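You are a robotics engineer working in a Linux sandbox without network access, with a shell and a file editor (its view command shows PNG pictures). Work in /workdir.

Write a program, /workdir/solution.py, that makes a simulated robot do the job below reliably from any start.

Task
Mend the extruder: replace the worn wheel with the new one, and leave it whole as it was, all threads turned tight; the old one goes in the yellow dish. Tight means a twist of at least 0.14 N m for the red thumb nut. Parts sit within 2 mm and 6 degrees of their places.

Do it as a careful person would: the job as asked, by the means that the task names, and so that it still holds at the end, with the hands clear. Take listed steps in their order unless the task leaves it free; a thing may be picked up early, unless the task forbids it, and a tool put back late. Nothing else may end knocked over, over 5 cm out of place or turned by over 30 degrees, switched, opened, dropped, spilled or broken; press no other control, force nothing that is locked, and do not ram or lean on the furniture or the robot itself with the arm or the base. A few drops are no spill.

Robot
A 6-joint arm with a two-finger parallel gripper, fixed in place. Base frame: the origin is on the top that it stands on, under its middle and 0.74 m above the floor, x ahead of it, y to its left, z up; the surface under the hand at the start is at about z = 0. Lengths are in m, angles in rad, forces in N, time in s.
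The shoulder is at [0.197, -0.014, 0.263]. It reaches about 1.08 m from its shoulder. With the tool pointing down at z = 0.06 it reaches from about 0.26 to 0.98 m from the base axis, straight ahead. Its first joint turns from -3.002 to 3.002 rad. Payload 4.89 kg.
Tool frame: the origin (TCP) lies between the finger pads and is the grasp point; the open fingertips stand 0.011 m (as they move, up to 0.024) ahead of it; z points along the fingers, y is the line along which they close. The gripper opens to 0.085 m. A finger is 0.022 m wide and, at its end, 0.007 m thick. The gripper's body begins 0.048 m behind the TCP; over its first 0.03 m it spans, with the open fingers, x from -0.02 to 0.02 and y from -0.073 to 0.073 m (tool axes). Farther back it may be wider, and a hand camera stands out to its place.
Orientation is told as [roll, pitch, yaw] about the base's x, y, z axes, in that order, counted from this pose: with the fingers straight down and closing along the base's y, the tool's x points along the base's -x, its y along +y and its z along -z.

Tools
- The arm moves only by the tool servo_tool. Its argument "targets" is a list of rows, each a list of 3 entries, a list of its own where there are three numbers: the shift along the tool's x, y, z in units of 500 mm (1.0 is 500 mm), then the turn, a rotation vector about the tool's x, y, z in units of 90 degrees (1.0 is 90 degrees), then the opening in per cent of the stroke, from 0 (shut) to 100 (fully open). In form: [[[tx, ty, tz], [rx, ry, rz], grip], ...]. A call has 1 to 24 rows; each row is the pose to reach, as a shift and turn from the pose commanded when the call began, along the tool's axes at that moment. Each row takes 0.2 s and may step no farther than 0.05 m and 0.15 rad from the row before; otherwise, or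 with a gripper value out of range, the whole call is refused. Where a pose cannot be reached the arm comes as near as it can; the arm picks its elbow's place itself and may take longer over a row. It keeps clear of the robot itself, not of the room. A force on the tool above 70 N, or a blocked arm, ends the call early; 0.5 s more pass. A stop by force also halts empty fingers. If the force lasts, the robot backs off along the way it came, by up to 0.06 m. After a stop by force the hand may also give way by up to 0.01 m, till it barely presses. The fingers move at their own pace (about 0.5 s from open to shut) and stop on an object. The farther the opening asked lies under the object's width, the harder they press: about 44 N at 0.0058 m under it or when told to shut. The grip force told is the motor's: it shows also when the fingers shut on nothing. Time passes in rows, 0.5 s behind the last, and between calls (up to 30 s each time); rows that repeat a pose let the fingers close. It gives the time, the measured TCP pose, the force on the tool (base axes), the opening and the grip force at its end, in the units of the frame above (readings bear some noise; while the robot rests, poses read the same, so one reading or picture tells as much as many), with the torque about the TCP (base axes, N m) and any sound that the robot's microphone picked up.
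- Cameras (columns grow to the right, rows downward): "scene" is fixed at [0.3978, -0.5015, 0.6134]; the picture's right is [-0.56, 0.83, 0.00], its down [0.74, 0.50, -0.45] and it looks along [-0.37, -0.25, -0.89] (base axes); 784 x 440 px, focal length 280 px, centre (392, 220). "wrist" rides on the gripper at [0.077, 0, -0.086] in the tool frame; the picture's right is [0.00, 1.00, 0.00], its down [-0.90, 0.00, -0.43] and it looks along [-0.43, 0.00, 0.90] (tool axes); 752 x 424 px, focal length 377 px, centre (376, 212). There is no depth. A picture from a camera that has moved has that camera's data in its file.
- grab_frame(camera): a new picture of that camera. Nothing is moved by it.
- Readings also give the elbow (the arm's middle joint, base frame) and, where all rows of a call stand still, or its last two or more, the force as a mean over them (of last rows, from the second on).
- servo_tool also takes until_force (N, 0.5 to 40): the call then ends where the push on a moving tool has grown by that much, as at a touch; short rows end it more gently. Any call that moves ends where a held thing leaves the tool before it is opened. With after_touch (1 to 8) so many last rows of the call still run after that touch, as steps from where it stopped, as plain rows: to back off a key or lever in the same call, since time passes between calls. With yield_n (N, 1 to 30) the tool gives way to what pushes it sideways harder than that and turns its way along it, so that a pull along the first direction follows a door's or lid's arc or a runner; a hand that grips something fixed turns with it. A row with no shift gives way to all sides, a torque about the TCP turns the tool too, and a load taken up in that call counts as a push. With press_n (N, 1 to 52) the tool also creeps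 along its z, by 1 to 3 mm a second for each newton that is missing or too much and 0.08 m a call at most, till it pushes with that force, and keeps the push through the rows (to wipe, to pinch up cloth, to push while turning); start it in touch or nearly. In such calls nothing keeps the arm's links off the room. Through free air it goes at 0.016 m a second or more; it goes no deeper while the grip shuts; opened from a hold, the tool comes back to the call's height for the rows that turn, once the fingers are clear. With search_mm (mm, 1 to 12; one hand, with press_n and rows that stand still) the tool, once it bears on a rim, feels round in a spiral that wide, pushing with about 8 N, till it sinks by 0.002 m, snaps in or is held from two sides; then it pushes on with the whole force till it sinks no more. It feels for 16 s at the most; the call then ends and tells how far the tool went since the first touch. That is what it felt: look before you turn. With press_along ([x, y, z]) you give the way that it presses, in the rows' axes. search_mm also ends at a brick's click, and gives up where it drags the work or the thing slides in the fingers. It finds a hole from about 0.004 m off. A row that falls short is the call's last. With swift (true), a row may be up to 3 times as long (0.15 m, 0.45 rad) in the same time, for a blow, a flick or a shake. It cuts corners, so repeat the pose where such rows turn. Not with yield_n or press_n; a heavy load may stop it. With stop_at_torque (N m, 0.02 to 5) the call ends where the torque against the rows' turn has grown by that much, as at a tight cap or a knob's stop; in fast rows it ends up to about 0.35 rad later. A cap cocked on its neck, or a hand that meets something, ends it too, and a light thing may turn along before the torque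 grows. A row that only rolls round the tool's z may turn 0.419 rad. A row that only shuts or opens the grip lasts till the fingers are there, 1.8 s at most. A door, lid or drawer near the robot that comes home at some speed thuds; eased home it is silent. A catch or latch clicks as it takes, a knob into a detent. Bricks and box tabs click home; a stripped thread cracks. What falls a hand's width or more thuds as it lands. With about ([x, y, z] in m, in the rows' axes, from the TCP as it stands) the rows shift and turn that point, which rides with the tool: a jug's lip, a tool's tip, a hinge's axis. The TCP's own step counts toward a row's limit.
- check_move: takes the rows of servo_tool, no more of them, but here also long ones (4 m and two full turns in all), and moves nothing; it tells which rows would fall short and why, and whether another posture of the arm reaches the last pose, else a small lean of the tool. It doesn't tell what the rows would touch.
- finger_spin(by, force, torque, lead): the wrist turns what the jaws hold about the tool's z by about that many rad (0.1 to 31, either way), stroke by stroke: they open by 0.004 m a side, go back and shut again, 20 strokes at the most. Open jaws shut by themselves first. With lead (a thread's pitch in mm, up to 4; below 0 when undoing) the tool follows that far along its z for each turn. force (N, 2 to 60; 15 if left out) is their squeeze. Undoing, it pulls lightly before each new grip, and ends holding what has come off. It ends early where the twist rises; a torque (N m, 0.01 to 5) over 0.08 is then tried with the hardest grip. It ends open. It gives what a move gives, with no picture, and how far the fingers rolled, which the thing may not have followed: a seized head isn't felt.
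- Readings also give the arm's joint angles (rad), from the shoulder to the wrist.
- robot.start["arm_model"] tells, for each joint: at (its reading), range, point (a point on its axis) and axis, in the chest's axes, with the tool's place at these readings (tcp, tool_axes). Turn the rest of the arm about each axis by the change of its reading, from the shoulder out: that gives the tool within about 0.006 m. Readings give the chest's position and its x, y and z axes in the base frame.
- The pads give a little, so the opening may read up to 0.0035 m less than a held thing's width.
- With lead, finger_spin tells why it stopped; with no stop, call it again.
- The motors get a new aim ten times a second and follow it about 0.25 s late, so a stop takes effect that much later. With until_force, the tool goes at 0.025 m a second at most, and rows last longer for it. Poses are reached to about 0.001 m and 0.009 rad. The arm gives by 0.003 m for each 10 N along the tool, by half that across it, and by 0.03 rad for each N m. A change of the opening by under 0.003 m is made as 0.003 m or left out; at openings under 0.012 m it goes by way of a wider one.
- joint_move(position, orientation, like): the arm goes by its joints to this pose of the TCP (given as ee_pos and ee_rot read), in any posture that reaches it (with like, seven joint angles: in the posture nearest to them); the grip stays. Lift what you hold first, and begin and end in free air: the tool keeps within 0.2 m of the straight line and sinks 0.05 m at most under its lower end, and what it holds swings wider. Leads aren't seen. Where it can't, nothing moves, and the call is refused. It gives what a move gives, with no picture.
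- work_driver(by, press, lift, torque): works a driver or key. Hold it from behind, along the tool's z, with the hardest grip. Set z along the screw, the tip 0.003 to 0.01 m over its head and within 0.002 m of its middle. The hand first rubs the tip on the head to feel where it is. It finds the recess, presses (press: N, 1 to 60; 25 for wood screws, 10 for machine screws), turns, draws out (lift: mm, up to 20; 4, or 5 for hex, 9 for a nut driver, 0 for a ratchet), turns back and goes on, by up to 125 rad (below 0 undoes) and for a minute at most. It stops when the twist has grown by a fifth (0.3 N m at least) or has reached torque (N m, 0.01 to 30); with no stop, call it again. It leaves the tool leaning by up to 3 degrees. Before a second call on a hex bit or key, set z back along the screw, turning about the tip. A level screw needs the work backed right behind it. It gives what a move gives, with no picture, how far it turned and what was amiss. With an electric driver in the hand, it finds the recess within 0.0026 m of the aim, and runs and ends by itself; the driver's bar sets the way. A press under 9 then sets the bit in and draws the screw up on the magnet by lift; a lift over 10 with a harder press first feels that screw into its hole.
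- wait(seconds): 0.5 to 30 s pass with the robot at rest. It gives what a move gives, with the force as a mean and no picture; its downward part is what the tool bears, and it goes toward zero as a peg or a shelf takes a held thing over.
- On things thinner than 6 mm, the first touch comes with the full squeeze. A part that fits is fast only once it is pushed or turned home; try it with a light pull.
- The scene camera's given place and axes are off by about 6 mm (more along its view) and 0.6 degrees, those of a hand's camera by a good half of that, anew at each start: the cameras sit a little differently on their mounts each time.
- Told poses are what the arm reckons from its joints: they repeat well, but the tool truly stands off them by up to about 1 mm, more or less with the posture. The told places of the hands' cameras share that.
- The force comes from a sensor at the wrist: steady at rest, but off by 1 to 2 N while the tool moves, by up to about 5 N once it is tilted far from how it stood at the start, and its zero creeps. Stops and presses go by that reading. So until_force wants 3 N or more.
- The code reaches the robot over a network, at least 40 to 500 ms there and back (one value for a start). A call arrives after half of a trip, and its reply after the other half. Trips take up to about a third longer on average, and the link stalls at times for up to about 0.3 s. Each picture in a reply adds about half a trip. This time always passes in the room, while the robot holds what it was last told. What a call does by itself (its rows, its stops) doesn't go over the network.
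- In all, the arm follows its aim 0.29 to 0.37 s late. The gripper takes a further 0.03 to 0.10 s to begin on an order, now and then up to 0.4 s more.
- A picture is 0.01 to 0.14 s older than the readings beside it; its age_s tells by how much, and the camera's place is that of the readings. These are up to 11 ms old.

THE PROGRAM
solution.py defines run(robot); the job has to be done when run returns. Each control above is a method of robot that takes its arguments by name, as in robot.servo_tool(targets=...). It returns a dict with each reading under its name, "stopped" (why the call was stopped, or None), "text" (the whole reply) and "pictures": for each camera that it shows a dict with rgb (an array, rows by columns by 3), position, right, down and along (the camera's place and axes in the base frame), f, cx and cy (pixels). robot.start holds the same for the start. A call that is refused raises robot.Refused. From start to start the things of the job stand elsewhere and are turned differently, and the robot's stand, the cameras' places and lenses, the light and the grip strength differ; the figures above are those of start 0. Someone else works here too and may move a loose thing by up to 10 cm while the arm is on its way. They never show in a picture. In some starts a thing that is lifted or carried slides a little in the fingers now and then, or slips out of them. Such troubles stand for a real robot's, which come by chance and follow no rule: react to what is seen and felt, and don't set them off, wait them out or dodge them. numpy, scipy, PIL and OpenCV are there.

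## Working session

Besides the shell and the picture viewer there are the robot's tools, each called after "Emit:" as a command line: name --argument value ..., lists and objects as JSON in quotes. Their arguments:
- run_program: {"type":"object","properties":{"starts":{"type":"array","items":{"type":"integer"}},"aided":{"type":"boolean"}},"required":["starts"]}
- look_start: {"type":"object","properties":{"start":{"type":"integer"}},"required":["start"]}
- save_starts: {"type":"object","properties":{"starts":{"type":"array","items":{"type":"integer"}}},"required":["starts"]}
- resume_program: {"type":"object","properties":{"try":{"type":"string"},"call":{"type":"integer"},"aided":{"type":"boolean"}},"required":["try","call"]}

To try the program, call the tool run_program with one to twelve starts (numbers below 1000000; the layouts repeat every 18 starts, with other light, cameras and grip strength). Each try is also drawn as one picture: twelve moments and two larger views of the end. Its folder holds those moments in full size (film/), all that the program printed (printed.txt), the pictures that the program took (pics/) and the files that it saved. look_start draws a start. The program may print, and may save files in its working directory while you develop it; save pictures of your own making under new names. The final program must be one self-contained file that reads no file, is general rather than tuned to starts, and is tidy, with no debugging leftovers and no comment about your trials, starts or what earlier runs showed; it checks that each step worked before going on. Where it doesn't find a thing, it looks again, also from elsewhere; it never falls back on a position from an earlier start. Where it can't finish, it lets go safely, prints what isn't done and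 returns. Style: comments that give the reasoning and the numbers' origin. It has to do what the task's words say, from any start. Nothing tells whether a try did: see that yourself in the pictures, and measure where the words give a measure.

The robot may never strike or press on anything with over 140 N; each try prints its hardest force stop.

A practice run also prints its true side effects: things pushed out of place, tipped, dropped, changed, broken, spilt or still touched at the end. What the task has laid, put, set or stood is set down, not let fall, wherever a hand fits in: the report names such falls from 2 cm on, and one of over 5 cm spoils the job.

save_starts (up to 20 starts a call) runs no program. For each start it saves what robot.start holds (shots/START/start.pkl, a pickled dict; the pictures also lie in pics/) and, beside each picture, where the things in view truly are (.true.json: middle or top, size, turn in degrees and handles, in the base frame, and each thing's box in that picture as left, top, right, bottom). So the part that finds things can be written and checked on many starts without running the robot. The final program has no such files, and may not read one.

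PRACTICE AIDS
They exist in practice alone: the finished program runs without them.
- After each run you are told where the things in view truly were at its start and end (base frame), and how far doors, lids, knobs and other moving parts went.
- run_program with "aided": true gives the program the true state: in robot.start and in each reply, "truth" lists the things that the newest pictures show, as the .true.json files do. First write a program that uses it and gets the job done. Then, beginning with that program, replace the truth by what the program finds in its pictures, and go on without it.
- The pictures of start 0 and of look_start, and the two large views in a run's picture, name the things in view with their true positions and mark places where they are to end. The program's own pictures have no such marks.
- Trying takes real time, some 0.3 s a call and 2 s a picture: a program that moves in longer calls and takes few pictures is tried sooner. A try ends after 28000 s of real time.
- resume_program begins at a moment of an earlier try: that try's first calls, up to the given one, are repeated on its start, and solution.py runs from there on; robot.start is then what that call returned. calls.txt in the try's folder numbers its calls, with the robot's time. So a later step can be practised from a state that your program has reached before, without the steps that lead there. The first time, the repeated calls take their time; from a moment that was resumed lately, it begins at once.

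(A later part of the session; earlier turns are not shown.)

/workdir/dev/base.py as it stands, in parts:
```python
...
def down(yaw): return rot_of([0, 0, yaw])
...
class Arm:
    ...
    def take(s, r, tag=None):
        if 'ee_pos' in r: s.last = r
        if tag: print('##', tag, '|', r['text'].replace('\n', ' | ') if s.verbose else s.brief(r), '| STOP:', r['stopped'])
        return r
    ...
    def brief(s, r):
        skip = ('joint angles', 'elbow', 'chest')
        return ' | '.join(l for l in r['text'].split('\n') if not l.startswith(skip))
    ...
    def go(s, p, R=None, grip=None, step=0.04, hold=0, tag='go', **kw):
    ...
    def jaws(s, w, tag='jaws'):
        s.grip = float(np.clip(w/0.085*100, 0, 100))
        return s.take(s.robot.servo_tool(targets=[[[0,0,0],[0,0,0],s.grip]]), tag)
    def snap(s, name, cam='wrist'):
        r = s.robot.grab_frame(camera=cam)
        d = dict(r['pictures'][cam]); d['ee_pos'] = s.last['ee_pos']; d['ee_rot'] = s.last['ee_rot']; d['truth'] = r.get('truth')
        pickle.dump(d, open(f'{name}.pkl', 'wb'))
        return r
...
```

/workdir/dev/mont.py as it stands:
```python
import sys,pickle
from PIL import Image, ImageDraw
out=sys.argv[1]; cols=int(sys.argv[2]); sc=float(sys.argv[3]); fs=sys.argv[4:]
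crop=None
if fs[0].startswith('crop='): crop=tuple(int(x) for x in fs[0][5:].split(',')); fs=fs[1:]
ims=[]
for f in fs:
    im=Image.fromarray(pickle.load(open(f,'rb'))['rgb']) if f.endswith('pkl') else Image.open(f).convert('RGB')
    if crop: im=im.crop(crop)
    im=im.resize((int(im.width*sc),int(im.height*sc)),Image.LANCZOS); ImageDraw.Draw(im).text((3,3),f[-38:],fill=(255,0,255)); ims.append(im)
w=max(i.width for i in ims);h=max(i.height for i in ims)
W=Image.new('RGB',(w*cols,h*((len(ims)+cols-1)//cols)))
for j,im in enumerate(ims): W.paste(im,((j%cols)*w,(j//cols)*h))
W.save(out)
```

Emit:
run_program --starts '[0]' --aided true

```text
start 0: the program ran to its end; ended at 117 s after 24 calls; force stops 0; side effects: none; picture: runs/003_start0/film.png
truly, at the start (base frame, m): new wheel middle [0.33, -0.337, 0.017], turned -132.0 degrees; extruder cover middle [0.25, -0.49, 0.087], turned -90.0 degrees; red thumb nut middle [0.25, -0.452, 0.098], turned -90.0 degrees; red thumb nut middle [0.25, -0.528, 0.098], turned -90.0 degrees; feed scrap top [0.275, -0.64, 0.013], turned -90.0 degrees; extruder middle [0.25, -0.49, 0.056], turned -90.0 degrees; repair jig plate middle [0.265, -0.49, 0.01], turned -90.0 degrees; yellow dish middle [0.275, -0.64, 0.02], turned -90.0 degrees
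truly, at the end (base frame, m): new wheel middle [0.33, -0.337, 0.017], turned -132.0 degrees; extruder cover middle [0.25, -0.489, 0.088], turned -90.0 degrees; red thumb nut middle [0.25, -0.451, 0.101], turned 70.0 degrees; red thumb nut middle [0.25, -0.527, 0.098], turned -90.0 degrees; feed scrap top [0.275, -0.64, 0.013], turned -90.0 degrees; extruder middle [0.25, -0.489, 0.056], turned -90.0 degrees; repair jig plate middle [0.265, -0.49, 0.01], turned -90.0 degrees; yellow dish middle [0.275, -0.64, 0.02], turned -90.0 degrees; extruder leaflet middle [0.535, -0.438, 0.133], turned -96.0 degrees
_top_z': [0.083, 0.092]}, {'name': 'red thumb nut', 'centre': [0.25, -0.451, 0.099], 'size': [0.022, 0.022, 0.013], 'yaw': -90.0, 'tilt': 0, 'foot_top_z': [0.093, 0.106]}, {'name': 'red thumb nut', 'centre': [0.25, -0.527, 0.098], 'size': [0.022, 0.022, 0.013], 'yaw': -90.0, 'tilt': 0, 'foot_top_z': [0.092, 0.105]}, {'name': 'feed scrap', 'top': [0.275, -0.64, 0.013], 'size': [0.084, 0.069], 'yaw': -90.0}, {'name': 'extruder', 'centre': [0.25, -0.489, 0.056], 'size': [0.11, 0.08, 0.094], 'yaw': -90.0, 'tilt': 0, 'foot_top_z': [0.009, 0.103]}, {'name': 'repair jig plate', 'centre': [0.265, -0.49, 0.01], 'size': [0.6, 0.24, 0.02], 'yaw': -90.0, 'tilt': 0, 'foot_top_z': [0.0, 0.02]}, {'name': 'yellow dish', 'centre': [0.275, -0.64, 0.02], 'size': [0.09, 0.075, 0.022], 'yaw': -90.0, 'tilt': 0, 'foot_top_z': [0.009, 0.031]}, {'name': 'extruder leaflet', 'centre': [0.535, -0.438, 0.133], 'size': [0.42, 0.193, 0.265], 'yaw': -96.0, 'tilt': 0, 'foot_top_z': [0.0, 0.265]}]
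## spin | t: 116.9 | ee_pos: [0.2506, -0.452, 0.1219] | ee_rot: [0.016, -0.005, 1.209] | wrist_force: [-0.4, -0.6, 0.3] | mean force: [-0.26, -0.65, 0.48] | torque: [0.1, -0.05, 0.01] | gripper_width: 0.0327 | finger_force: 0.0 | fingers rolled: -15.359 | strokes: 6 | STOP: None
[{'name': 'new wheel', 'centre': [0.33, -0.337, 0.017], 'size': [0.018, 0.018, 0.016], 'yaw': -132.0, 'tilt': 0, 'foot_top_z': [0.009, 0.025]}, {'name': 'extruder cover', 'centre': [0.25, -0.489, 0.088], 'size': [0.1, 0.046, 0.009], 'yaw': -90.0, 'tilt': 0, 'foot_top_z': [0.083, 0.092]}, {'name': 'red thumb nut', 'centre': [0.25, -0.451, 0.101], 'size': [0.022, 0.022, 0.013], 'yaw': 70.0, 'tilt': 0, 'foot_top_z': [0.095, 0.108]}, {'name': 'red thumb nut', 'centre': [0.25, -0.527, 0.098], 'size': [0.022, 0.022, 0.013], 'yaw': -90.0, 'tilt': 0, 'foot_top_z': [0.092, 0.105]}, {'name': 'feed scrap', 'top': [0.275, -0.64, 0.013], 'size': [0.084, 0.069], 'yaw': -90.0}, {'name': 'extruder', 'centre': [0.25, -0.489, 0.056], 'size': [0.11, 0.08, 0.094], 'yaw': -90.0, 'tilt': 0, 'foot_top_z': [0.009, 0.103]}, {'name': 'repair jig plate', 'centre': [0.265, -0.49, 0.01], 'size': [0.6, 0.24, 0.02], 'yaw': -90.0, 'tilt': 0, 'foot_top_z': [0.0, 0.02]}, {'name': 'yellow dish', 'centre': [0.275, -0.64, 0.02], 'size': [0.09, 0.075, 0.022], 'yaw': -90.0, 'tilt': 0, 'foot_top_z': [0.009, 0.031]}, {'name': 'extruder leaflet', 'centre': [0.535, -0.438, 0.133], 'size': [0.42, 0.193, 0.265], 'yaw': -96.0, 'tilt': 0, 'foot_top_z': [0.0, 0.265]}]
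```

```bash
cd /workdir; cut -c1-420 runs/003_start0/printed.txt; python3 dev/mont.py pics/m.png 3 0.85 runs/003_start0/{b0,w60,w46,w34,w22,w18,w00,b1,b3}.pkl
```

```text
## go | t: 3.1 | ee_pos: [0.2497, -0.4901, 0.2996] | ee_rot: [0.002, -0.002, -1.573] | wrist_force: [-0.4, -0.5, 0.5] | torque: [0.07, -0.06, 0.01] | gripper_width: 0.0851 | finger_force: 0.1 | joints allow a turn about the tool's z of: [2.793, -3.142] | STOP: None
## go | t: 5.0 | ee_pos: [0.2496, -0.4524, 0.1499] | ee_rot: [0.001, 0.002, -1.57] | wrist_force: [0.0, -0.7, 0.5] | mean force: [0.01, -0.76, 0.05] | torque: [0.1, -0.01, 0.0] | gripper_width: 0.0851 | finger_force: 0.1 | joints allow a turn about the tool's z of: [2.793, -3.142] | STOP: None
## jaws | t: 6.3 | ee_pos: [0.2496, -0.4524, 0.15] | ee_rot: [0.001, 0.004, -1.57] | wrist_force: [-0.2, -0.8, 0.3] | mean force: [-0.13, -0.76, 0.48] | torque: [0.12, -0.04, 0.01] | gripper_width: 0.0604 | finger_force: 0.1 | joints allow a turn about the tool's z of: [2.793, -3.142] | STOP: None
## jaws | t: 7.7 | ee_pos: [0.2496, -0.4524, 0.15] | ee_rot: [0.001, 0.004, -1.57] | wrist_force: [-0.2, -1.1, 0.4] | mean force: [-0.12, -0.76, 0.53] | torque: [0.15, -0.04, 0.01] | gripper_width: 0.0464 | finger_force: 0.0 | joints allow a turn about the tool's z of: [2.793, -3.142] | STOP: None
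## jaws | t: 9.1 | ee_pos: [0.2496, -0.4524, 0.15] | ee_rot: [0.001, 0.004, -1.57] | wrist_force: [-0.4, -1.0, 0.6] | mean force: [-0.16, -0.77, 0.53] | torque: [0.15, -0.06, 0.01] | gripper_width: 0.0346 | finger_force: 0.1 | joints allow a turn about the tool's z of: [2.793, -3.142] | STOP: None
## jaws | t: 10.4 | ee_pos: [0.2496, -0.4524, 0.15] | ee_rot: [0.001, 0.002, -1.57] | wrist_force: [0.0, -0.8, 0.4] | mean force: [-0.14, -0.78, 0.51] | torque: [0.11, 0.0, 0.01] | gripper_width: 0.0224 | finger_force: 0.0 | joints allow a turn about the tool's z of: [2.793, -3.142] | STOP: None
## jaws | t: 11.8 | ee_pos: [0.2496, -0.4524, 0.15] | ee_rot: [0.001, 0.002, -1.57] | wrist_force: [-0.3, -0.6, 0.6] | mean force: [-0.15, -0.79, 0.52] | torque: [0.08, -0.05, 0.01] | gripper_width: 0.0182 | finger_force: 0.0 | joints allow a turn about the tool's z of: [2.793, -3.142] | STOP: None
## jaws | t: 13.2 | ee_pos: [0.2496, -0.4524, 0.15] | ee_rot: [0.001, 0.002, -1.57] | wrist_force: [-0.4, -0.9, 0.6] | mean force: [-0.16, -0.82, 0.51] | torque: [0.13, -0.06, 0.01] | gripper_width: 0.0 | finger_force: 32.3 | joints allow a turn about the tool's z of: [2.793, -3.142] | STOP: None
## jaws | t: 14.7 | ee_pos: [0.2496, -0.4524, 0.15] | ee_rot: [0.001, 0.004, -1.57] | wrist_force: [-0.4, -0.4, 0.4] | mean force: [-0.14, -0.77, 0.51] | torque: [0.06, -0.07, 0.01] | gripper_width: 0.0361 | finger_force: 0.0 | joints allow a turn about the tool's z of: [2.793, -3.142] | STOP: None
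## go | t: 16.0 | ee_pos: [0.2505, -0.4515, 0.1255] | ee_rot: [-0.005, -0.004, -1.571] | wrist_force: [-0.4, -0.4, 0.2] | mean force: [-0.37, -0.42, -0.04] | torque: [0.06, -0.06, 0.03] | gripper_width: 0.0361 | finger_force: 0.0 | joints allow a turn about the tool's z of: [2.793, -3.142] | STOP: None
## go | t: 17.4 | ee_pos: [0.2494, -0.4523, 0.1186] | ee_rot: [0.002, 0.002, -1.571] | wrist_force: [-0.5, -0.3, 0.6] | mean force: [-0.35, -0.24, 0.47] | torque: [0.05, -0.08, 0.01] | gripper_width: 0.0361 | finger_force: 0.0 | joints allow a turn about the tool's z of: [2.793, -3.142] | STOP: None
## spin | t: 53.6 | ee_pos: [0.2498, -0.4516, 0.1197] | ee_rot: [0.004, 0.005, -1.578] | wrist_force: [0.0, -0.2, 0.0] | mean force: [0.19, -0.08, -0.07] | torque: [0.03, -0.01, 0.03] | gripper_width: 0.0327 | finger_force: 0.1 | fingers rolled: -6.283 | strokes: 4 | STOP: None
dict_keys(['stopped', 'text', 't', 'ee_pos', 'ee_rot', 'wrist_force', 'mean force', 'torque', 'gripper_width', 'finger_force', 'joint angles', 'elbow', 'chest position', 'chest axes', 'fingers rolled', 'strokes', 'truth', 'pictures'])
[{'name': 'new wheel', 'centre': [0.33, -0.337, 0.017], 'size': [0.018, 0.018, 0.016], 'yaw': -132.0, 'tilt': 0, 'foot_top_z': [0.009, 0.025]}, {'name': 'extruder cover', 'centre': [0.25, -0.489, 0.088], 'size': [0.1, 0.046, 0.009], 'yaw': -90.0, 'tilt': 0, 'foot_top_z': [0.083, 0.092]}, {'name': 'red thumb nut', 'centre': [0.25, -0.451, 0.099], 'size': [0.022, 0.022, 0.013], 'yaw': -90.0, 'tilt': 0, 'foot_top_z': [0
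## spin | t: 116.9 | ee_pos: [0.2506, -0.452, 0.1219] | ee_rot: [0.016, -0.005, 1.209] | wrist_force: [-0.4, -0.6, 0.3] | mean force: [-0.26, -0.65, 0.48] | torque: [0.1, -0.05, 0.01] | gripper_width: 0.0327 | finger_force: 0.0 | fingers rolled: -15.359 | strokes: 6 | STOP: None
[{'name': 'new wheel', 'centre': [0.33, -0.337, 0.017], 'size': [0.018, 0.018, 0.016], 'yaw': -132.0, 'tilt': 0, 'foot_top_z': [0.009, 0.025]}, {'name': 'extruder cover', 'centre': [0.25, -0.489, 0.088], 'size': [0.1, 0.046, 0.009], 'yaw': -90.0, 'tilt': 0, 'foot_top_z': [0.083, 0.092]}, {'name': 'red thumb nut', 'centre': [0.25, -0.451, 0.101], 'size': [0.022, 0.022, 0.013], 'yaw': 70.0, 'tilt': 0, 'foot_top_z': [0.
```

View /workdir/pics/m.png

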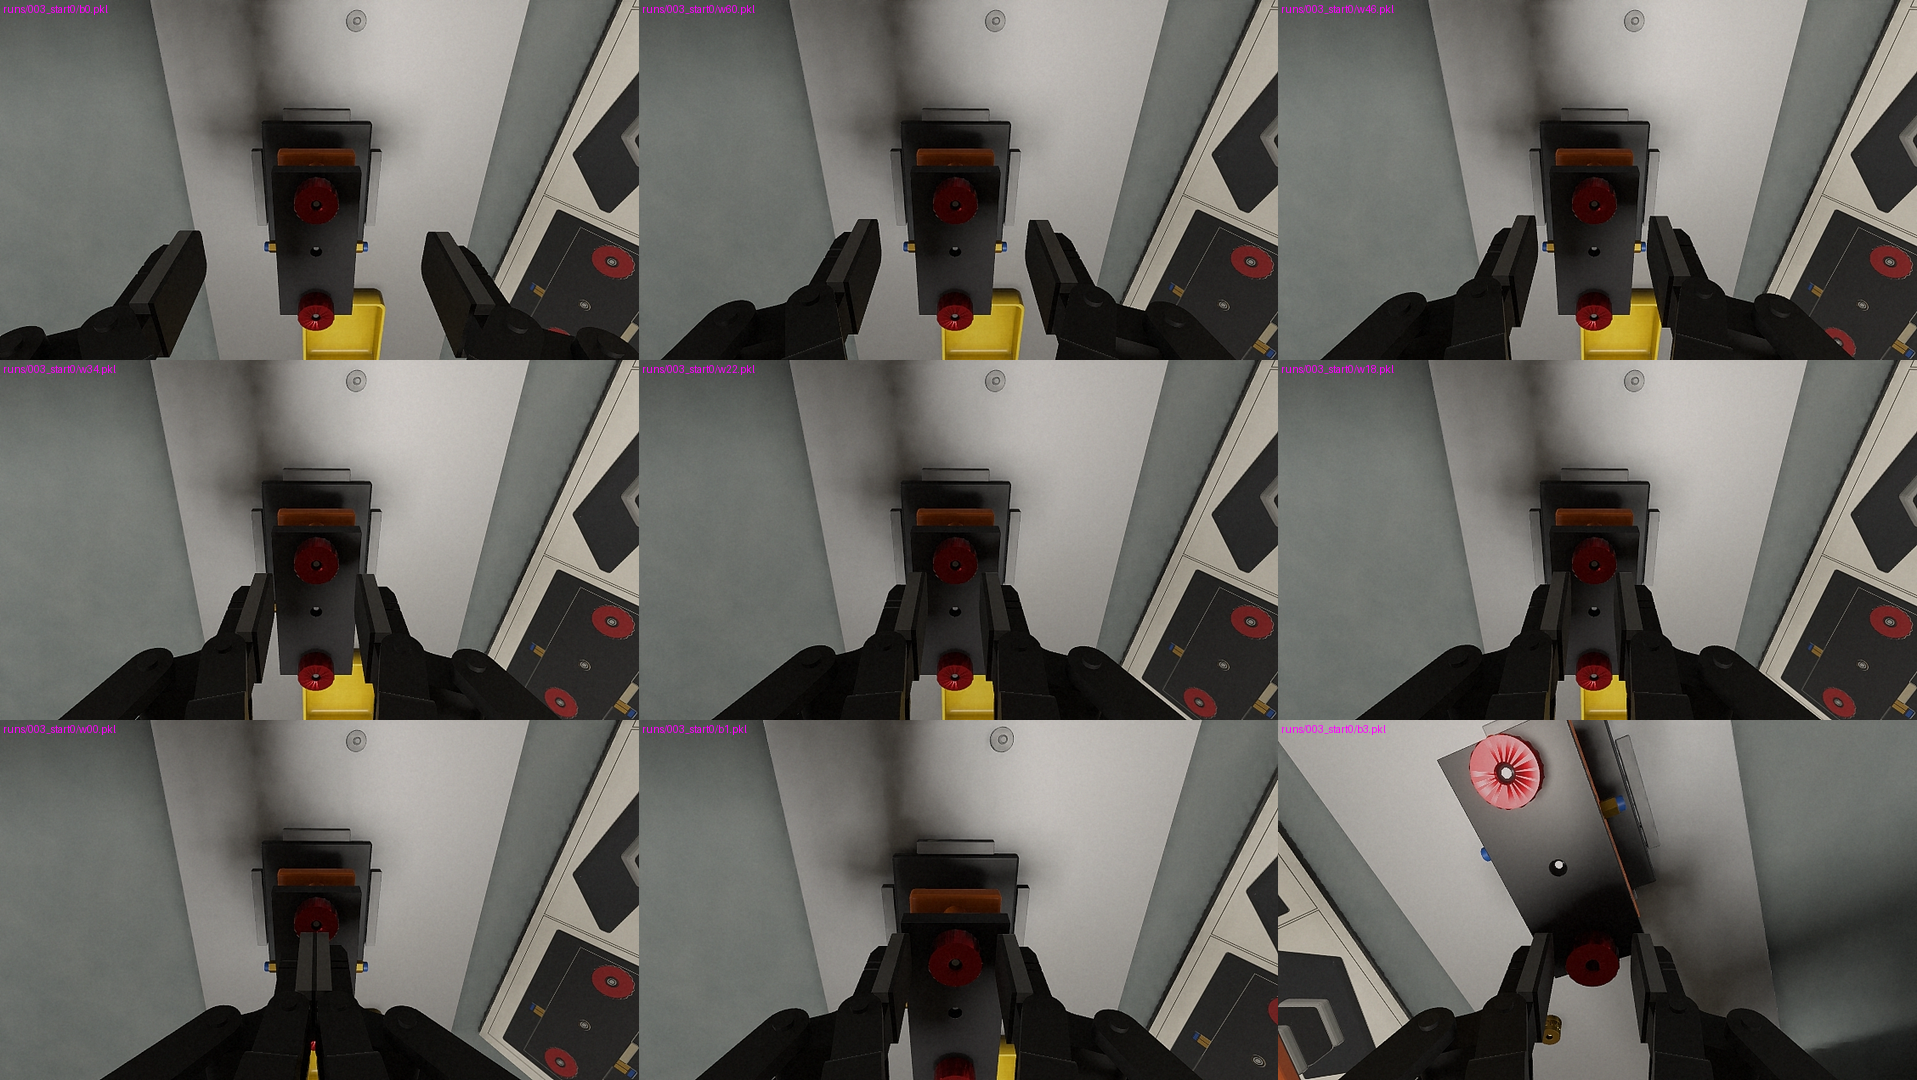

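```bash
cd /workdir; cat >> dev/base.py <<'EOF'
def tr(r):
    return '; '.join('%s %s y%s t%s' % (t['name'], t.get('centre'), t['yaw'], t.get('tilt')) for t in r['truth'] if t['name'] in ('red thumb nut','extruder','extruder cover','worn wheel','new wheel'))
EOF
cat > dev/e3.py <<'EOF'
def run(robot):
    print(robot.start.keys())
    a = Arm(robot)
    for i in range(6):
        r = a.take(robot.finger_spin(by=-31, lead=-1.0, force=30), 'spin')
        print(tr(a.snap('c%d' % i)))
        if r['stopped'] or r['finger_force'] > 3: break
EOF
cat dev/base.py dev/e3.py > solution.py; cat runs/003_start0/calls.txt | tail -5
```

```text
20 53.6 s finger_spin
21 53.8 s grab_frame
22 54.0 s grab_frame
23 116.9 s finger_spin
24 117.1 s grab_frame
```

Emit:
resume_program --try "003_start0" --call 23 --aided true

```text
start 0: the program ran to its end; ended at 207 s after 4 calls; force stops 0; side effects: feed nut0 is still touched; picture: runs/004_start0/film.png
truly, at the start (base frame, m): new wheel middle [0.33, -0.337, 0.017], turned -132.0 degrees; extruder cover middle [0.25, -0.49, 0.087], turned -90.0 degrees; red thumb nut middle [0.25, -0.452, 0.098], turned -90.0 degrees; red thumb nut middle [0.25, -0.528, 0.098], turned -90.0 degrees; feed scrap top [0.275, -0.64, 0.013], turned -90.0 degrees; extruder middle [0.25, -0.49, 0.056], turned -90.0 degrees; repair jig plate middle [0.265, -0.49, 0.01], turned -90.0 degrees; yellow dish middle [0.275, -0.64, 0.02], turned -90.0 degrees
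truly, at the end (base frame, m): new wheel middle [0.33, -0.337, 0.017], turned -132.0 degrees; extruder cover middle [0.25, -0.489, 0.088], turned -90.0 degrees; red thumb nut middle [0.25, -0.451, 0.109], turned 73.0 degrees; red thumb nut middle [0.25, -0.527, 0.098], turned -90.0 degrees; feed scrap top [0.275, -0.64, 0.013], turned -90.0 degrees; extruder middle [0.25, -0.489, 0.056], turned -90.0 degrees; repair jig plate middle [0.265, -0.49, 0.01], turned -90.0 degrees; yellow dish middle [0.275, -0.64, 0.02], turned -90.0 degrees; extruder leaflet middle [0.535, -0.438, 0.133], turned -96.0 degrees
dict_keys(['stopped', 'text', 't', 'ee_pos', 'ee_rot', 'wrist_force', 'mean force', 'torque', 'gripper_width', 'finger_force', 'joint angles', 'elbow', 'chest position', 'chest axes', 'fingers rolled', 'strokes', 'truth', 'pictures', 'arm_model'])
## spin | t: 189.5 | ee_pos: [0.25, -0.4516, 0.1235] | ee_rot: [0.0, -0.002, 1.22] | wrist_force: [-0.1, 0.1, -0.4] | mean force: [-0.17, 0.09, -0.33] | torque: [-0.01, -0.01, 0.01] | gripper_width: 0.0327 | finger_force: 0.0 | fingers rolled: -15.708 | strokes: 6 | STOP: None
new wheel [0.33, -0.337, 0.017] y-132.0 t0; extruder cover [0.25, -0.489, 0.088] y-90.0 t0; red thumb nut [0.25, -0.451, 0.103] y-107.0 t0; red thumb nut [0.25, -0.527, 0.098] y-90.0 t0; extruder [0.25, -0.489, 0.056] y-90.0 t0
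## spin | t: 206.9 | ee_pos: [0.2501, -0.4513, 0.1288] | ee_rot: [0.002, 0.0, 1.222] | wrist_force: [0.3, -1.2, -0.3] | torque: [0.16, 0.04, 0.01] | gripper_width: 0.022 | finger_force: 44.4 | fingers rolled: -3.142 | strokes: 2 | stopped: it has come off its thread and is still held | STOP: it has come off its thread and is still held
new wheel [0.33, -0.337, 0.017] y-132.0 t0; extruder cover [0.25, -0.489, 0.088] y-90.0 t0; red thumb nut [0.25, -0.451, 0.109] y73.0 t0; red thumb nut [0.25, -0.527, 0.098] y-90.0 t0; extruder [0.25, -0.489, 0.056] y-90.0 t0
```

```bash
cd /workdir; cat > dev/e4.py <<'EOF'
def run(robot):
    a = Arm(robot); a.grip = 0
    C = np.array([0.25, -0.489, 0]); yaw = -np.pi/2
    ex = np.array([np.cos(yaw), np.sin(yaw), 0]); ey = np.array([-ex[1], ex[0], 0]); Z = np.array([0,0,1.])
    a.go(a.p + Z*0.03, step=0.01, hold=2)
    print(tr(a.snap('d0')))
    R = down(yaw)
    P = C - ex*0.12 - ey*0.06
    a.go(P + Z*0.16, R, hold=2); print(tr(a.snap('d1')))
    a.go(P + Z*0.05, R, hold=2); print(tr(a.snap('d2')))
    a.go(P + Z*0.025, R, step=0.003, until_force=4); print(tr(a.snap('d3')))
    a.jaws(0.036); print(tr(a.snap('d4')))
    a.go(P + Z*0.07, R, hold=2); print(tr(a.snap('d5')))
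    a.go(P + Z*0.16, R)
    a.go(C + Z*0.16 + ex*0.038, R, hold=2); print(tr(a.snap('d6')))
    a.go(C + Z*0.125 + ex*0.038, R, hold=2)
    a.go(C + Z*0.1185 + ex*0.038, R, hold=2)
    for i in range(6):
        r = a.take(robot.finger_spin(by=-31, lead=-0.8, force=30), 'spin')
        if r['stopped'] or r['finger_force'] > 3: break
    print(tr(a.snap('d7')))
    a.grip = 0
    a.go(a.p + Z*0.03, step=0.01, hold=2)
    P = C - ex*0.18 - ey*0.06
    a.go(P + Z*0.16, R, hold=2)
    a.go(P + Z*0.05, R, hold=2); print(tr(a.snap('d8')))
    a.go(P + Z*0.025, R, step=0.003, until_force=4)
    a.jaws(0.036)
    a.go(P + Z*0.16, R, grip=75)
    a.go(C + Z*0.16, R, hold=2); print(tr(a.snap('d9')))
    a.go(C + Z*0.13, R, hold=2); print(tr(a.snap('d10')))
EOF
cat dev/base.py dev/e4.py > solution.py; cat runs/004_start0/calls.txt | tail -5
```

```text
23 116.9 s finger_spin
24 189.5 s finger_spin
25 189.7 s grab_frame
26 206.9 s finger_spin
27 207.1 s grab_frame
```

Emit:
resume_program --try "004_start0" --call 26 --aided true

```text
start 0: the program ran to its end; ended at 427 s after 32 calls; force stops 0; side effects: none; picture: runs/005_start0/film.png
truly, at the start (base frame, m): new wheel middle [0.33, -0.337, 0.017], turned -132.0 degrees; extruder cover middle [0.25, -0.49, 0.087], turned -90.0 degrees; red thumb nut middle [0.25, -0.452, 0.098], turned -90.0 degrees; red thumb nut middle [0.25, -0.528, 0.098], turned -90.0 degrees; feed scrap top [0.275, -0.64, 0.013], turned -90.0 degrees; extruder middle [0.25, -0.49, 0.056], turned -90.0 degrees; repair jig plate middle [0.265, -0.49, 0.01], turned -90.0 degrees; yellow dish middle [0.275, -0.64, 0.02], turned -90.0 degrees
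truly, at the end (base frame, m): new wheel middle [0.33, -0.337, 0.017], turned -132.0 degrees; extruder cover middle [0.25, -0.49, 0.088], turned -89.0 degrees; red thumb nut middle [0.19, -0.369, 0.016], turned -87.0 degrees; red thumb nut middle [0.19, -0.308, 0.016], turned -92.0 degrees; feed scrap top [0.275, -0.64, 0.013], turned -90.0 degrees; extruder middle [0.25, -0.49, 0.056], turned -89.0 degrees; repair jig plate middle [0.265, -0.49, 0.01], turned -90.0 degrees; yellow dish middle [0.275, -0.64, 0.02], turned -90.0 degrees; extruder leaflet middle [0.535, -0.438, 0.133], turned -96.0 degrees
-0.9, 0.2] | mean force: [0.3, -1.03, 0.29] | torque: [0.13, 0.01, 0.01] | gripper_width: 0.022 | finger_force: 43.7 | joints allow a turn about the tool's z of: [2.967, -2.967] | STOP: None
new wheel [0.33, -0.337, 0.017] y-132.0 t0; extruder cover [0.25, -0.49, 0.088] y-89.0 t0; red thumb nut [0.19, -0.369, 0.016] y-87.0 t0; red thumb nut [0.19, -0.308, 0.031] y-93.0 t1; extruder [0.25, -0.49, 0.056] y-89.0 t0
## go | t: 420.2 | ee_pos: [0.1898, -0.3089, 0.0351] | ee_rot: [-0.005, -0.004, -1.567] | wrist_force: [0.0, -0.5, 1.9] | torque: [0.13, 0.02, -0.01] | gripper_width: 0.022 | finger_force: 43.7 | joints allow a turn about the tool's z of: [2.967, -2.967] | stopped in row 8: the force on the tool changed by as much as was asked; the commanded pose now lies on the row's line, as far along as the tool got | STOP: stopped in row 8: the force on the tool changed by as much as was asked; the commanded pose now lies on the row's line, as far along as the tool got
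## jaws | t: 421.3 | ee_pos: [0.1898, -0.3089, 0.035] | ee_rot: [-0.005, -0.004, -1.567] | wrist_force: [0.1, -0.5, 0.7] | mean force: [0.27, -0.54, 0.77] | torque: [0.07, 0.01, 0.01] | gripper_width: 0.0357 | finger_force: 0.1 | joints allow a turn about the tool's z of: [2.967, -2.967] | STOP: None
## go | t: 422.8 | ee_pos: [0.1904, -0.3091, 0.1601] | ee_rot: [0.002, 0.0, -1.567] | wrist_force: [0.3, -1.1, 0.2] | torque: [0.17, 0.03, 0.01] | gripper_width: 0.0635 | finger_force: 0.1 | joints allow a turn about the tool's z of: [2.967, -2.967] | STOP: None
## go | t: 425.0 | ee_pos: [0.2486, -0.4896, 0.1588] | ee_rot: [0.001, 0.002, -1.576] | wrist_force: [0.2, -0.1, 0.2] | mean force: [0.25, -0.87, 0.29] | torque: [0.01, 0.03, 0.02] | gripper_width: 0.0635 | finger_force: 0.0 | joints allow a turn about the tool's z of: [2.793, -3.142] | STOP: None
new wheel [0.33, -0.337, 0.017] y-132.0 t0; extruder cover [0.25, -0.49, 0.088] y-89.0 t0; red thumb nut [0.19, -0.308, 0.016] y-92.0 t0; extruder [0.25, -0.49, 0.056] y-89.0 t0
## go | t: 426.5 | ee_pos: [0.2501, -0.4896, 0.1305] | ee_rot: [0.001, 0.002, -1.576] | wrist_force: [-0.3, -0.1, 0.7] | mean force: [-0.02, -0.66, 0.41] | torque: [0.0, -0.05, 0.01] | gripper_width: 0.0635 | finger_force: 0.1 | joints allow a turn about the tool's z of: [2.793, -3.142] | STOP: None
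new wheel [0.33, -0.337, 0.017] y-132.0 t0; extruder cover [0.25, -0.49, 0.088] y-89.0 t0; red thumb nut [0.19, -0.308, 0.016] y-92.0 t0; extruder [0.25, -0.49, 0.056] y-89.0 t0
```

```bash
cd /workdir; sed -i "s/skip = ('joint angles', 'elbow', 'chest')/skip = ('joint angles', 'elbow', 'chest', 'joints allow', 'stopped')/" dev/base.py; sed 's/joints allow.*of: \[[^]]*\] |//' runs/005_start0/printed.txt | cut -c1-300; python3 dev/mont.py pics/m.png 3 0.85 runs/005_start0/d{0,1,2,3,4,5,6,9,10}.pkl
```

```text
## go | t: 208.7 | ee_pos: [0.2503, -0.4514, 0.1588] | ee_rot: [0.002, 0.0, 1.222] | wrist_force: [0.0, -0.2, -0.3] | mean force: [-0.14, -0.31, -0.51] | torque: [0.02, 0.0, 0.02] | gripper_width: 0.022 | finger_force: 43.4 |  STOP: None
new wheel [0.33, -0.337, 0.017] y-132.0 t0; extruder cover [0.25, -0.489, 0.088] y-90.0 t0; red thumb nut [0.25, -0.451, 0.139] y73.0 t0; red thumb nut [0.25, -0.527, 0.098] y-90.0 t0; extruder [0.25, -0.489, 0.056] y-90.0 t0
## go | t: 214.0 | ee_pos: [0.1898, -0.3689, 0.1596] | ee_rot: [-0.002, 0.002, -1.571] | wrist_force: [-0.1, -1.1, 0.1] | mean force: [-0.16, -0.8, 0.2] | torque: [0.15, -0.02, 0.01] | gripper_width: 0.022 | finger_force: 44.4 |  STOP: None
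new wheel [0.33, -0.337, 0.017] y-132.0 t0; extruder cover [0.25, -0.489, 0.088] y-90.0 t0; red thumb nut [0.19, -0.368, 0.139] y-87.0 t0; red thumb nut [0.25, -0.527, 0.098] y-90.0 t0; extruder [0.25, -0.489, 0.056] y-90.0 t0
## go | t: 216.0 | ee_pos: [0.1908, -0.3695, 0.0507] | ee_rot: [0.003, -0.002, -1.571] | wrist_force: [-0.4, -0.8, 0.1] | mean force: [-0.24, -1.06, 0.0] | torque: [0.12, -0.07, 0.01] | gripper_width: 0.022 | finger_force: 43.8 |  STOP: None
new wheel [0.33, -0.337, 0.017] y-132.0 t0; extruder cover [0.25, -0.489, 0.088] y-90.0 t0; red thumb nut [0.191, -0.369, 0.031] y-87.0 t0; red thumb nut [0.25, -0.527, 0.098] y-90.0 t0; extruder [0.25, -0.489, 0.056] y-90.0 t0
## go | t: 218.3 | ee_pos: [0.1901, -0.3695, 0.0353] | ee_rot: [0.003, -0.002, -1.571] | wrist_force: [-0.2, -0.9, 0.5] | torque: [0.07, -0.05, 0.01] | gripper_width: 0.022 | finger_force: 43.8 |  stopped in row 7: the force on the tool changed by as much as was asked; the commanded pose now lies on
new wheel [0.33, -0.337, 0.017] y-132.0 t0; extruder cover [0.25, -0.489, 0.088] y-90.0 t0; red thumb nut [0.19, -0.369, 0.016] y-87.0 t0; red thumb nut [0.25, -0.527, 0.098] y-90.0 t0; extruder [0.25, -0.489, 0.056] y-90.0 t0
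## jaws | t: 219.7 | ee_pos: [0.1901, -0.3694, 0.0352] | ee_rot: [0.003, -0.002, -1.571] | wrist_force: [0.1, -0.2, 0.5] | mean force: [-0.17, -0.38, 0.26] | torque: [0.0, 0.0, 0.01] | gripper_width: 0.0357 | finger_force: 0.1 |  STOP: None
new wheel [0.33, -0.337, 0.017] y-132.0 t0; extruder cover [0.25, -0.489, 0.088] y-90.0 t0; red thumb nut [0.19, -0.369, 0.016] y-87.0 t0; red thumb nut [0.25, -0.527, 0.098] y-90.0 t0; extruder [0.25, -0.489, 0.056] y-90.0 t0
## go | t: 221.3 | ee_pos: [0.1896, -0.3685, 0.0696] | ee_rot: [-0.002, 0.004, -1.571] | wrist_force: [-0.1, -0.1, -0.3] | mean force: [-0.24, 0.4, 0.19] | torque: [0.0, -0.02, 0.01] | gripper_width: 0.0357 | finger_force: 0.1 |  STOP: None
new wheel [0.33, -0.337, 0.017] y-132.0 t0; extruder cover [0.25, -0.489, 0.088] y-90.0 t0; red thumb nut [0.19, -0.369, 0.016] y-87.0 t0; red thumb nut [0.25, -0.527, 0.098] y-90.0 t0; extruder [0.25, -0.489, 0.056] y-90.0 t0
## go | t: 222.8 | ee_pos: [0.1899, -0.3688, 0.1605] | ee_rot: [0.0, -0.003, -1.571] | wrist_force: [-0.4, -0.7, -0.6] | torque: [0.08, -0.06, 0.02] | gripper_width: 0.0357 | finger_force: 0.0 |  STOP: None
## go | t: 225.0 | ee_pos: [0.2508, -0.5272, 0.1599] | ee_rot: [0.0, -0.003, -1.571] | wrist_force: [-0.6, 0.2, 0.0] | mean force: [-0.04, -0.61, 0.13] | torque: [-0.03, -0.1, 0.0] | gripper_width: 0.0357 | finger_force: 0.1 |  STOP: None
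new wheel [0.33, -0.337, 0.017] y-132.0 t0; extruder cover [0.25, -0.489, 0.088] y-90.0 t0; red thumb nut [0.25, -0.527, 0.098] y-90.0 t0; extruder [0.25, -0.489, 0.056] y-90.0 t0
## go | t: 226.5 | ee_pos: [0.2499, -0.5262, 0.1251] | ee_rot: [0.0, 0.0, -1.571] | wrist_force: [-0.5, 0.0, 0.6] | mean force: [-0.06, -0.45, 0.4] | torque: [0.01, -0.06, 0.0] | gripper_width: 0.0357 | finger_force: 0.0 |  STOP: None
## go | t: 227.8 | ee_pos: [0.2497, -0.5274, 0.1185] | ee_rot: [0.0, 0.0, -1.571] | wrist_force: [0.1, -0.5, 0.5] | mean force: [-0.01, -0.68, 0.57] | torque: [0.08, 0.0, 0.01] | gripper_width: 0.0357 | finger_force: 0.2 |  STOP: None
## spin | t: 292.4 | ee_pos: [0.2503, -0.5277, 0.1206] | ee_rot: [0.0, 0.007, 1.225] | wrist_force: [-0.1, -0.2, 0.7] | mean force: [-0.02, -0.09, 0.69] | torque: [0.02, -0.01, 0.01] | gripper_width: 0.0327 | finger_force: 0.1 | fingers rolled: -15.359 | strokes: 6 | STOP: None
## spin | t: 364.6 | ee_pos: [0.2503, -0.5289, 0.1225] | ee_rot: [-0.014, 0.004, 1.227] | wrist_force: [0.5, -0.8, 0.5] | mean force: [0.46, -0.74, 0.48] | torque: [0.11, 0.07, 0.0] | gripper_width: 0.0327 | finger_force: 0.0 | fingers rolled: -15.708 | strokes: 6 | STOP: None
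## spin | t: 409.0 | ee_pos: [0.2507, -0.5288, 0.1284] | ee_rot: [0.001, 0.001, 1.225] | wrist_force: [0.0, -0.4, -0.2] | torque: [0.05, -0.02, 0.0] | gripper_width: 0.022 | finger_force: 43.5 | fingers rolled: -9.425 | strokes: 4 | stopped: it has come off its thread and is still held | STOP: it ha
new wheel [0.33, -0.337, 0.017] y-132.0 t0; extruder cover [0.25, -0.49, 0.088] y-89.0 t0; red thumb nut [0.25, -0.529, 0.109] y68.0 t1; extruder [0.25, -0.49, 0.056] y-89.0 t0
## go | t: 410.9 | ee_pos: [0.2507, -0.528, 0.1581] | ee_rot: [0.001, 0.001, 1.225] | wrist_force: [-0.3, -0.7, -0.1] | mean force: [-0.02, -0.42, 0.13] | torque: [0.09, -0.04, -0.01] | gripper_width: 0.022 | finger_force: 44.1 |  STOP: None
## go | t: 416.1 | ee_pos: [0.1896, -0.3095, 0.1599] | ee_rot: [-0.002, 0.002, -1.567] | wrist_force: [-0.1, -0.6, 0.6] | mean force: [0.0, -0.52, 0.43] | torque: [0.07, -0.04, 0.0] | gripper_width: 0.022 | finger_force: 43.6 |  STOP: None
## go | t: 417.8 | ee_pos: [0.1899, -0.3089, 0.0503] | ee_rot: [0.004, 0.0, -1.576] | wrist_force: [0.1, -0.9, 0.2] | mean force: [0.3, -1.03, 0.29] | torque: [0.13, 0.01, 0.01] | gripper_width: 0.022 | finger_force: 43.7 |  STOP: None
new wheel [0.33, -0.337, 0.017] y-132.0 t0; extruder cover [0.25, -0.49, 0.088] y-89.0 t0; red thumb nut [0.19, -0.369, 0.016] y-87.0 t0; red thumb nut [0.19, -0.308, 0.031] y-93.0 t1; extruder [0.25, -0.49, 0.056] y-89.0 t0
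## go | t: 420.2 | ee_pos: [0.1898, -0.3089, 0.0351] | ee_rot: [-0.005, -0.004, -1.567] | wrist_force: [0.0, -0.5, 1.9] | torque: [0.13, 0.02, -0.01] | gripper_width: 0.022 | finger_force: 43.7 |  stopped in row 8: the force on the tool changed by as much as was asked; the commanded pose now lies on
## jaws | t: 421.3 | ee_pos: [0.1898, -0.3089, 0.035] | ee_rot: [-0.005, -0.004, -1.567] | wrist_force: [0.1, -0.5, 0.7] | mean force: [0.27, -0.54, 0.77] | torque: [0.07, 0.01, 0.01] | gripper_width: 0.0357 | finger_force: 0.1 |  STOP: None
## go | t: 422.8 | ee_pos: [0.1904, -0.3091, 0.1601] | ee_rot: [0.002, 0.0, -1.567] | wrist_force: [0.3, -1.1, 0.2] | torque: [0.17, 0.03, 0.01] | gripper_width: 0.0635 | finger_force: 0.1 |  STOP: None
## go | t: 425.0 | ee_pos: [0.2486, -0.4896, 0.1588] | ee_rot: [0.001, 0.002, -1.576] | wrist_force: [0.2, -0.1, 0.2] | mean force: [0.25, -0.87, 0.29] | torque: [0.01, 0.03, 0.02] | gripper_width: 0.0635 | finger_force: 0.0 |  STOP: None
new wheel [0.33, -0.337, 0.017] y-132.0 t0; extruder cover [0.25, -0.49, 0.088] y-89.0 t0; red thumb nut [0.19, -0.308, 0.016] y-92.0 t0; extruder [0.25, -0.49, 0.056] y-89.0 t0
## go | t: 426.5 | ee_pos: [0.2501, -0.4896, 0.1305] | ee_rot: [0.001, 0.002, -1.576] | wrist_force: [-0.3, -0.1, 0.7] | mean force: [-0.02, -0.66, 0.41] | torque: [0.0, -0.05, 0.01] | gripper_width: 0.0635 | finger_force: 0.1 |  STOP: None
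new wheel [0.33, -0.337, 0.017] y-132.0 t0; extruder cover [0.25, -0.49, 0.088] y-89.0 t0; red thumb nut [0.19, -0.308, 0.016] y-92.0 t0; extruder [0.25, -0.49, 0.056] y-89.0 t0
```

View /workdir/pics/m.png

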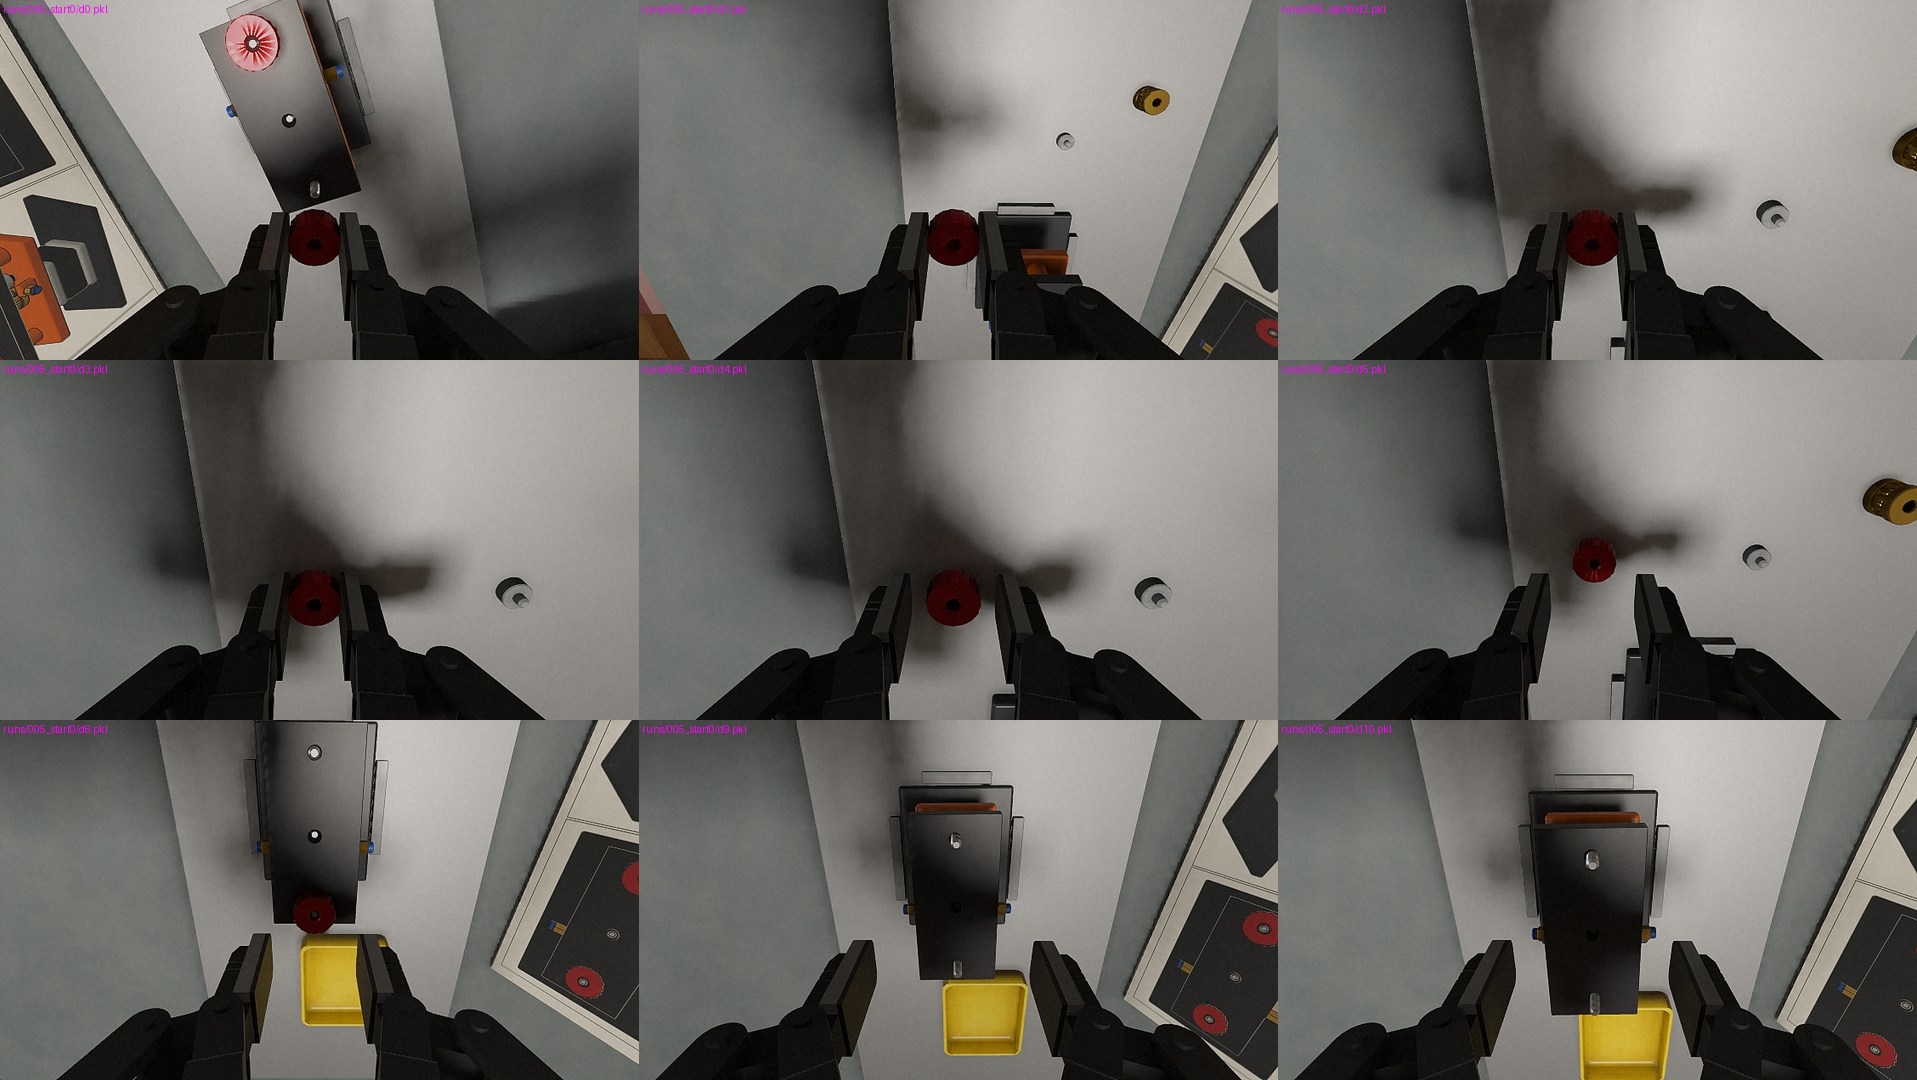

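```bash
cd /workdir; cat > dev/e5.py <<'EOF'
def run(robot):
    a = Arm(robot); a.grip = 75
    C = np.array([0.25, -0.49, 0]); yaw = np.radians(-89.3)
    ex = np.array([np.cos(yaw), np.sin(yaw), 0]); ey = np.array([-ex[1], ex[0], 0]); Z = np.array([0,0,1.])
    R = down(yaw)
    a.go(C + Z*0.104, R, step=0.01, hold=2)
    a.jaws(0.0); print(tr(a.snap('d0')))
    a.go(C + Z*0.13, R, step=0.004, until_force=8, hold=2); print(tr(a.snap('d1')))
    a.go(C + Z*0.16, R)
    P = C + ex*0.25 + ey*0.0
    a.go(P + Z*0.16, R)
    a.go(P + Z*0.045, R)
    a.go(P + Z*0.02, R, step=0.003, until_force=4); print(tr(a.snap('d2')))
    a.jaws(0.065)
    a.go(P + Z*0.09, R); a.snap('d3')
    a.go(P + Z*0.16, R, grip=100)
    a.go(C + Z*0.14, R, hold=2); print(a.snap('d4')['truth'])
    a.go(C + Z*0.12 + ex*0.07, R, hold=2); a.snap('d5')
    a.go(C + Z*0.12, R, hold=2); a.snap('d6')
    R = down(yaw+np.pi/2)
    a.go(C + Z*0.12, R, hold=2); a.snap('d7')
    a.go(C + Z*0.12+ey*0.07, R, hold=2); a.snap('d8')
    Rt = Rot.from_rotvec(-ex*0.8).as_matrix() @ R
    if Rt[2,0] > 0: Rt = Rot.from_rotvec(ex*0.8).as_matrix() @ R
    a.go(C + Z*0.14-ey*0.03, R)
    a.go(C + Z*0.125-ey*0.03, Rt, hold=2); a.snap('d9')
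    a.go(C + Z*0.14, R)
EOF
cat dev/base.py dev/e5.py > solution.py; cat runs/005_start0/calls.txt | tail -3
```

```text
56 425.1 s grab_frame
57 426.5 s servo_tool
58 426.7 s grab_frame
```

Emit:
resume_program --try "005_start0" --call 57 --aided true

```text
start 0: the program ran to its end; ended at 460 s after 28 calls; force stops 0; side effects: none; picture: runs/006_start0/film.png
truly, at the start (base frame, m): new wheel middle [0.33, -0.337, 0.017], turned -132.0 degrees; extruder cover middle [0.25, -0.49, 0.087], turned -90.0 degrees; red thumb nut middle [0.25, -0.452, 0.098], turned -90.0 degrees; red thumb nut middle [0.25, -0.528, 0.098], turned -90.0 degrees; feed scrap top [0.275, -0.64, 0.013], turned -90.0 degrees; extruder middle [0.25, -0.49, 0.056], turned -90.0 degrees; repair jig plate middle [0.265, -0.49, 0.01], turned -90.0 degrees; yellow dish middle [0.275, -0.64, 0.02], turned -90.0 degrees
truly, at the end (base frame, m): new wheel middle [0.33, -0.337, 0.017], turned -132.0 degrees; extruder cover middle [0.253, -0.74, 0.014], turned -89.0 degrees; red thumb nut middle [0.19, -0.369, 0.016], turned -87.0 degrees; red thumb nut middle [0.19, -0.309, 0.016], turned -102.0 degrees; worn wheel middle [0.249, -0.491, 0.073], turned -89.0 degrees; feed scrap top [0.275, -0.64, 0.013], turned -90.0 degrees; extruder middle [0.25, -0.491, 0.056], turned -90.0 degrees; repair jig plate middle [0.265, -0.49, 0.01], turned -90.0 degrees; yellow dish middle [0.275, -0.64, 0.02], turned -90.0 degrees; extruder leaflet middle [0.535, -0.438, 0.133], turned -96.0 degrees
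 0.016], 'size': [0.022, 0.022, 0.013], 'yaw': -102.0, 'tilt': 0, 'foot_top_z': [0.009, 0.022]}, {'name': 'worn wheel', 'centre': [0.249, -0.491, 0.073], 'size': [0.018, 0.018, 0.016], 'yaw': -89.0, 'tilt': 0, 'foot_top_z': [0.065, 0.081]}, {'name': 'feed scrap', 'top': [0.275, -0.64, 0.013], 'size': [0.084, 0.069], 'yaw': -90.0}, {'name': 'extruder', 'centre': [0.25, -0.491, 0.056], 'size': [0.11, 0.08, 0.094], 'yaw': -90.0, 'tilt': 0, 'foot_top_z': [0.009, 0.103]}, {'name': 'repair jig plate', 'centre': [0.265, -0.49, 0.01], 'size': [0.6, 0.24, 0.02], 'yaw': -90.0, 'tilt': 0, 'foot_top_z': [0.0, 0.02]}, {'name': 'yellow dish', 'centre': [0.275, -0.64, 0.02], 'size': [0.09, 0.075, 0.022], 'yaw': -90.0, 'tilt': 0, 'foot_top_z': [0.009, 0.031]}, {'name': 'extruder leaflet', 'centre': [0.535, -0.438, 0.133], 'size': [0.42, 0.193, 0.265], 'yaw': -96.0, 'tilt': 0, 'foot_top_z': [0.0, 0.265]}]
## go | t: 446.8 | ee_pos: [0.2503, -0.5595, 0.1199] | ee_rot: [0.002, -0.002, -1.562] | wrist_force: [-0.5, -0.1, 1.2] | mean force: [-0.04, -1.02, 0.71] | torque: [0.0, -0.07, -0.01] | gripper_width: 0.0851 | finger_force: 0.1 | STOP: None
## go | t: 448.5 | ee_pos: [0.2502, -0.4906, 0.1207] | ee_rot: [0.0, -0.002, -1.562] | wrist_force: [0.3, -0.4, 0.2] | mean force: [-0.03, -0.08, 0.34] | torque: [0.04, 0.01, 0.0] | gripper_width: 0.0851 | finger_force: 0.1 | STOP: None
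## go | t: 452.3 | ee_pos: [0.2496, -0.49, 0.1198] | ee_rot: [0.003, -0.001, 0.016] | wrist_force: [0.4, -0.3, 1.0] | mean force: [0.38, -0.49, 0.78] | torque: [0.04, 0.04, 0.0] | gripper_width: 0.0851 | finger_force: 0.0 | STOP: None
## go | t: 454.1 | ee_pos: [0.3206, -0.4894, 0.12] | ee_rot: [0.003, -0.001, 0.016] | wrist_force: [-0.2, -0.6, 0.4] | mean force: [0.46, -0.54, 0.29] | torque: [0.08, -0.05, 0.0] | gripper_width: 0.0851 | finger_force: 0.2 | STOP: None
## go | t: 455.6 | ee_pos: [0.2193, -0.4897, 0.1397] | ee_rot: [-0.004, -0.002, 0.009] | wrist_force: [-0.2, -0.1, 0.8] | torque: [0.03, -0.03, 0.01] | gripper_width: 0.0851 | finger_force: 0.0 | STOP: None
## go | t: 457.9 | ee_pos: [0.2204, -0.4902, 0.1247] | ee_rot: [0.0, -0.799, 0.01] | wrist_force: [-0.5, -1.0, 0.5] | mean force: [-0.44, -0.71, 0.46] | torque: [0.02, 0.0, 0.08] | gripper_width: 0.0851 | finger_force: 0.0 | STOP: None
## go | t: 460.1 | ee_pos: [0.25, -0.4907, 0.1408] | ee_rot: [0.002, 0.009, 0.016] | wrist_force: [-0.5, -0.3, 0.0] | torque: [0.04, -0.09, -0.01] | gripper_width: 0.0851 | finger_force: 0.1 | STOP: None
```

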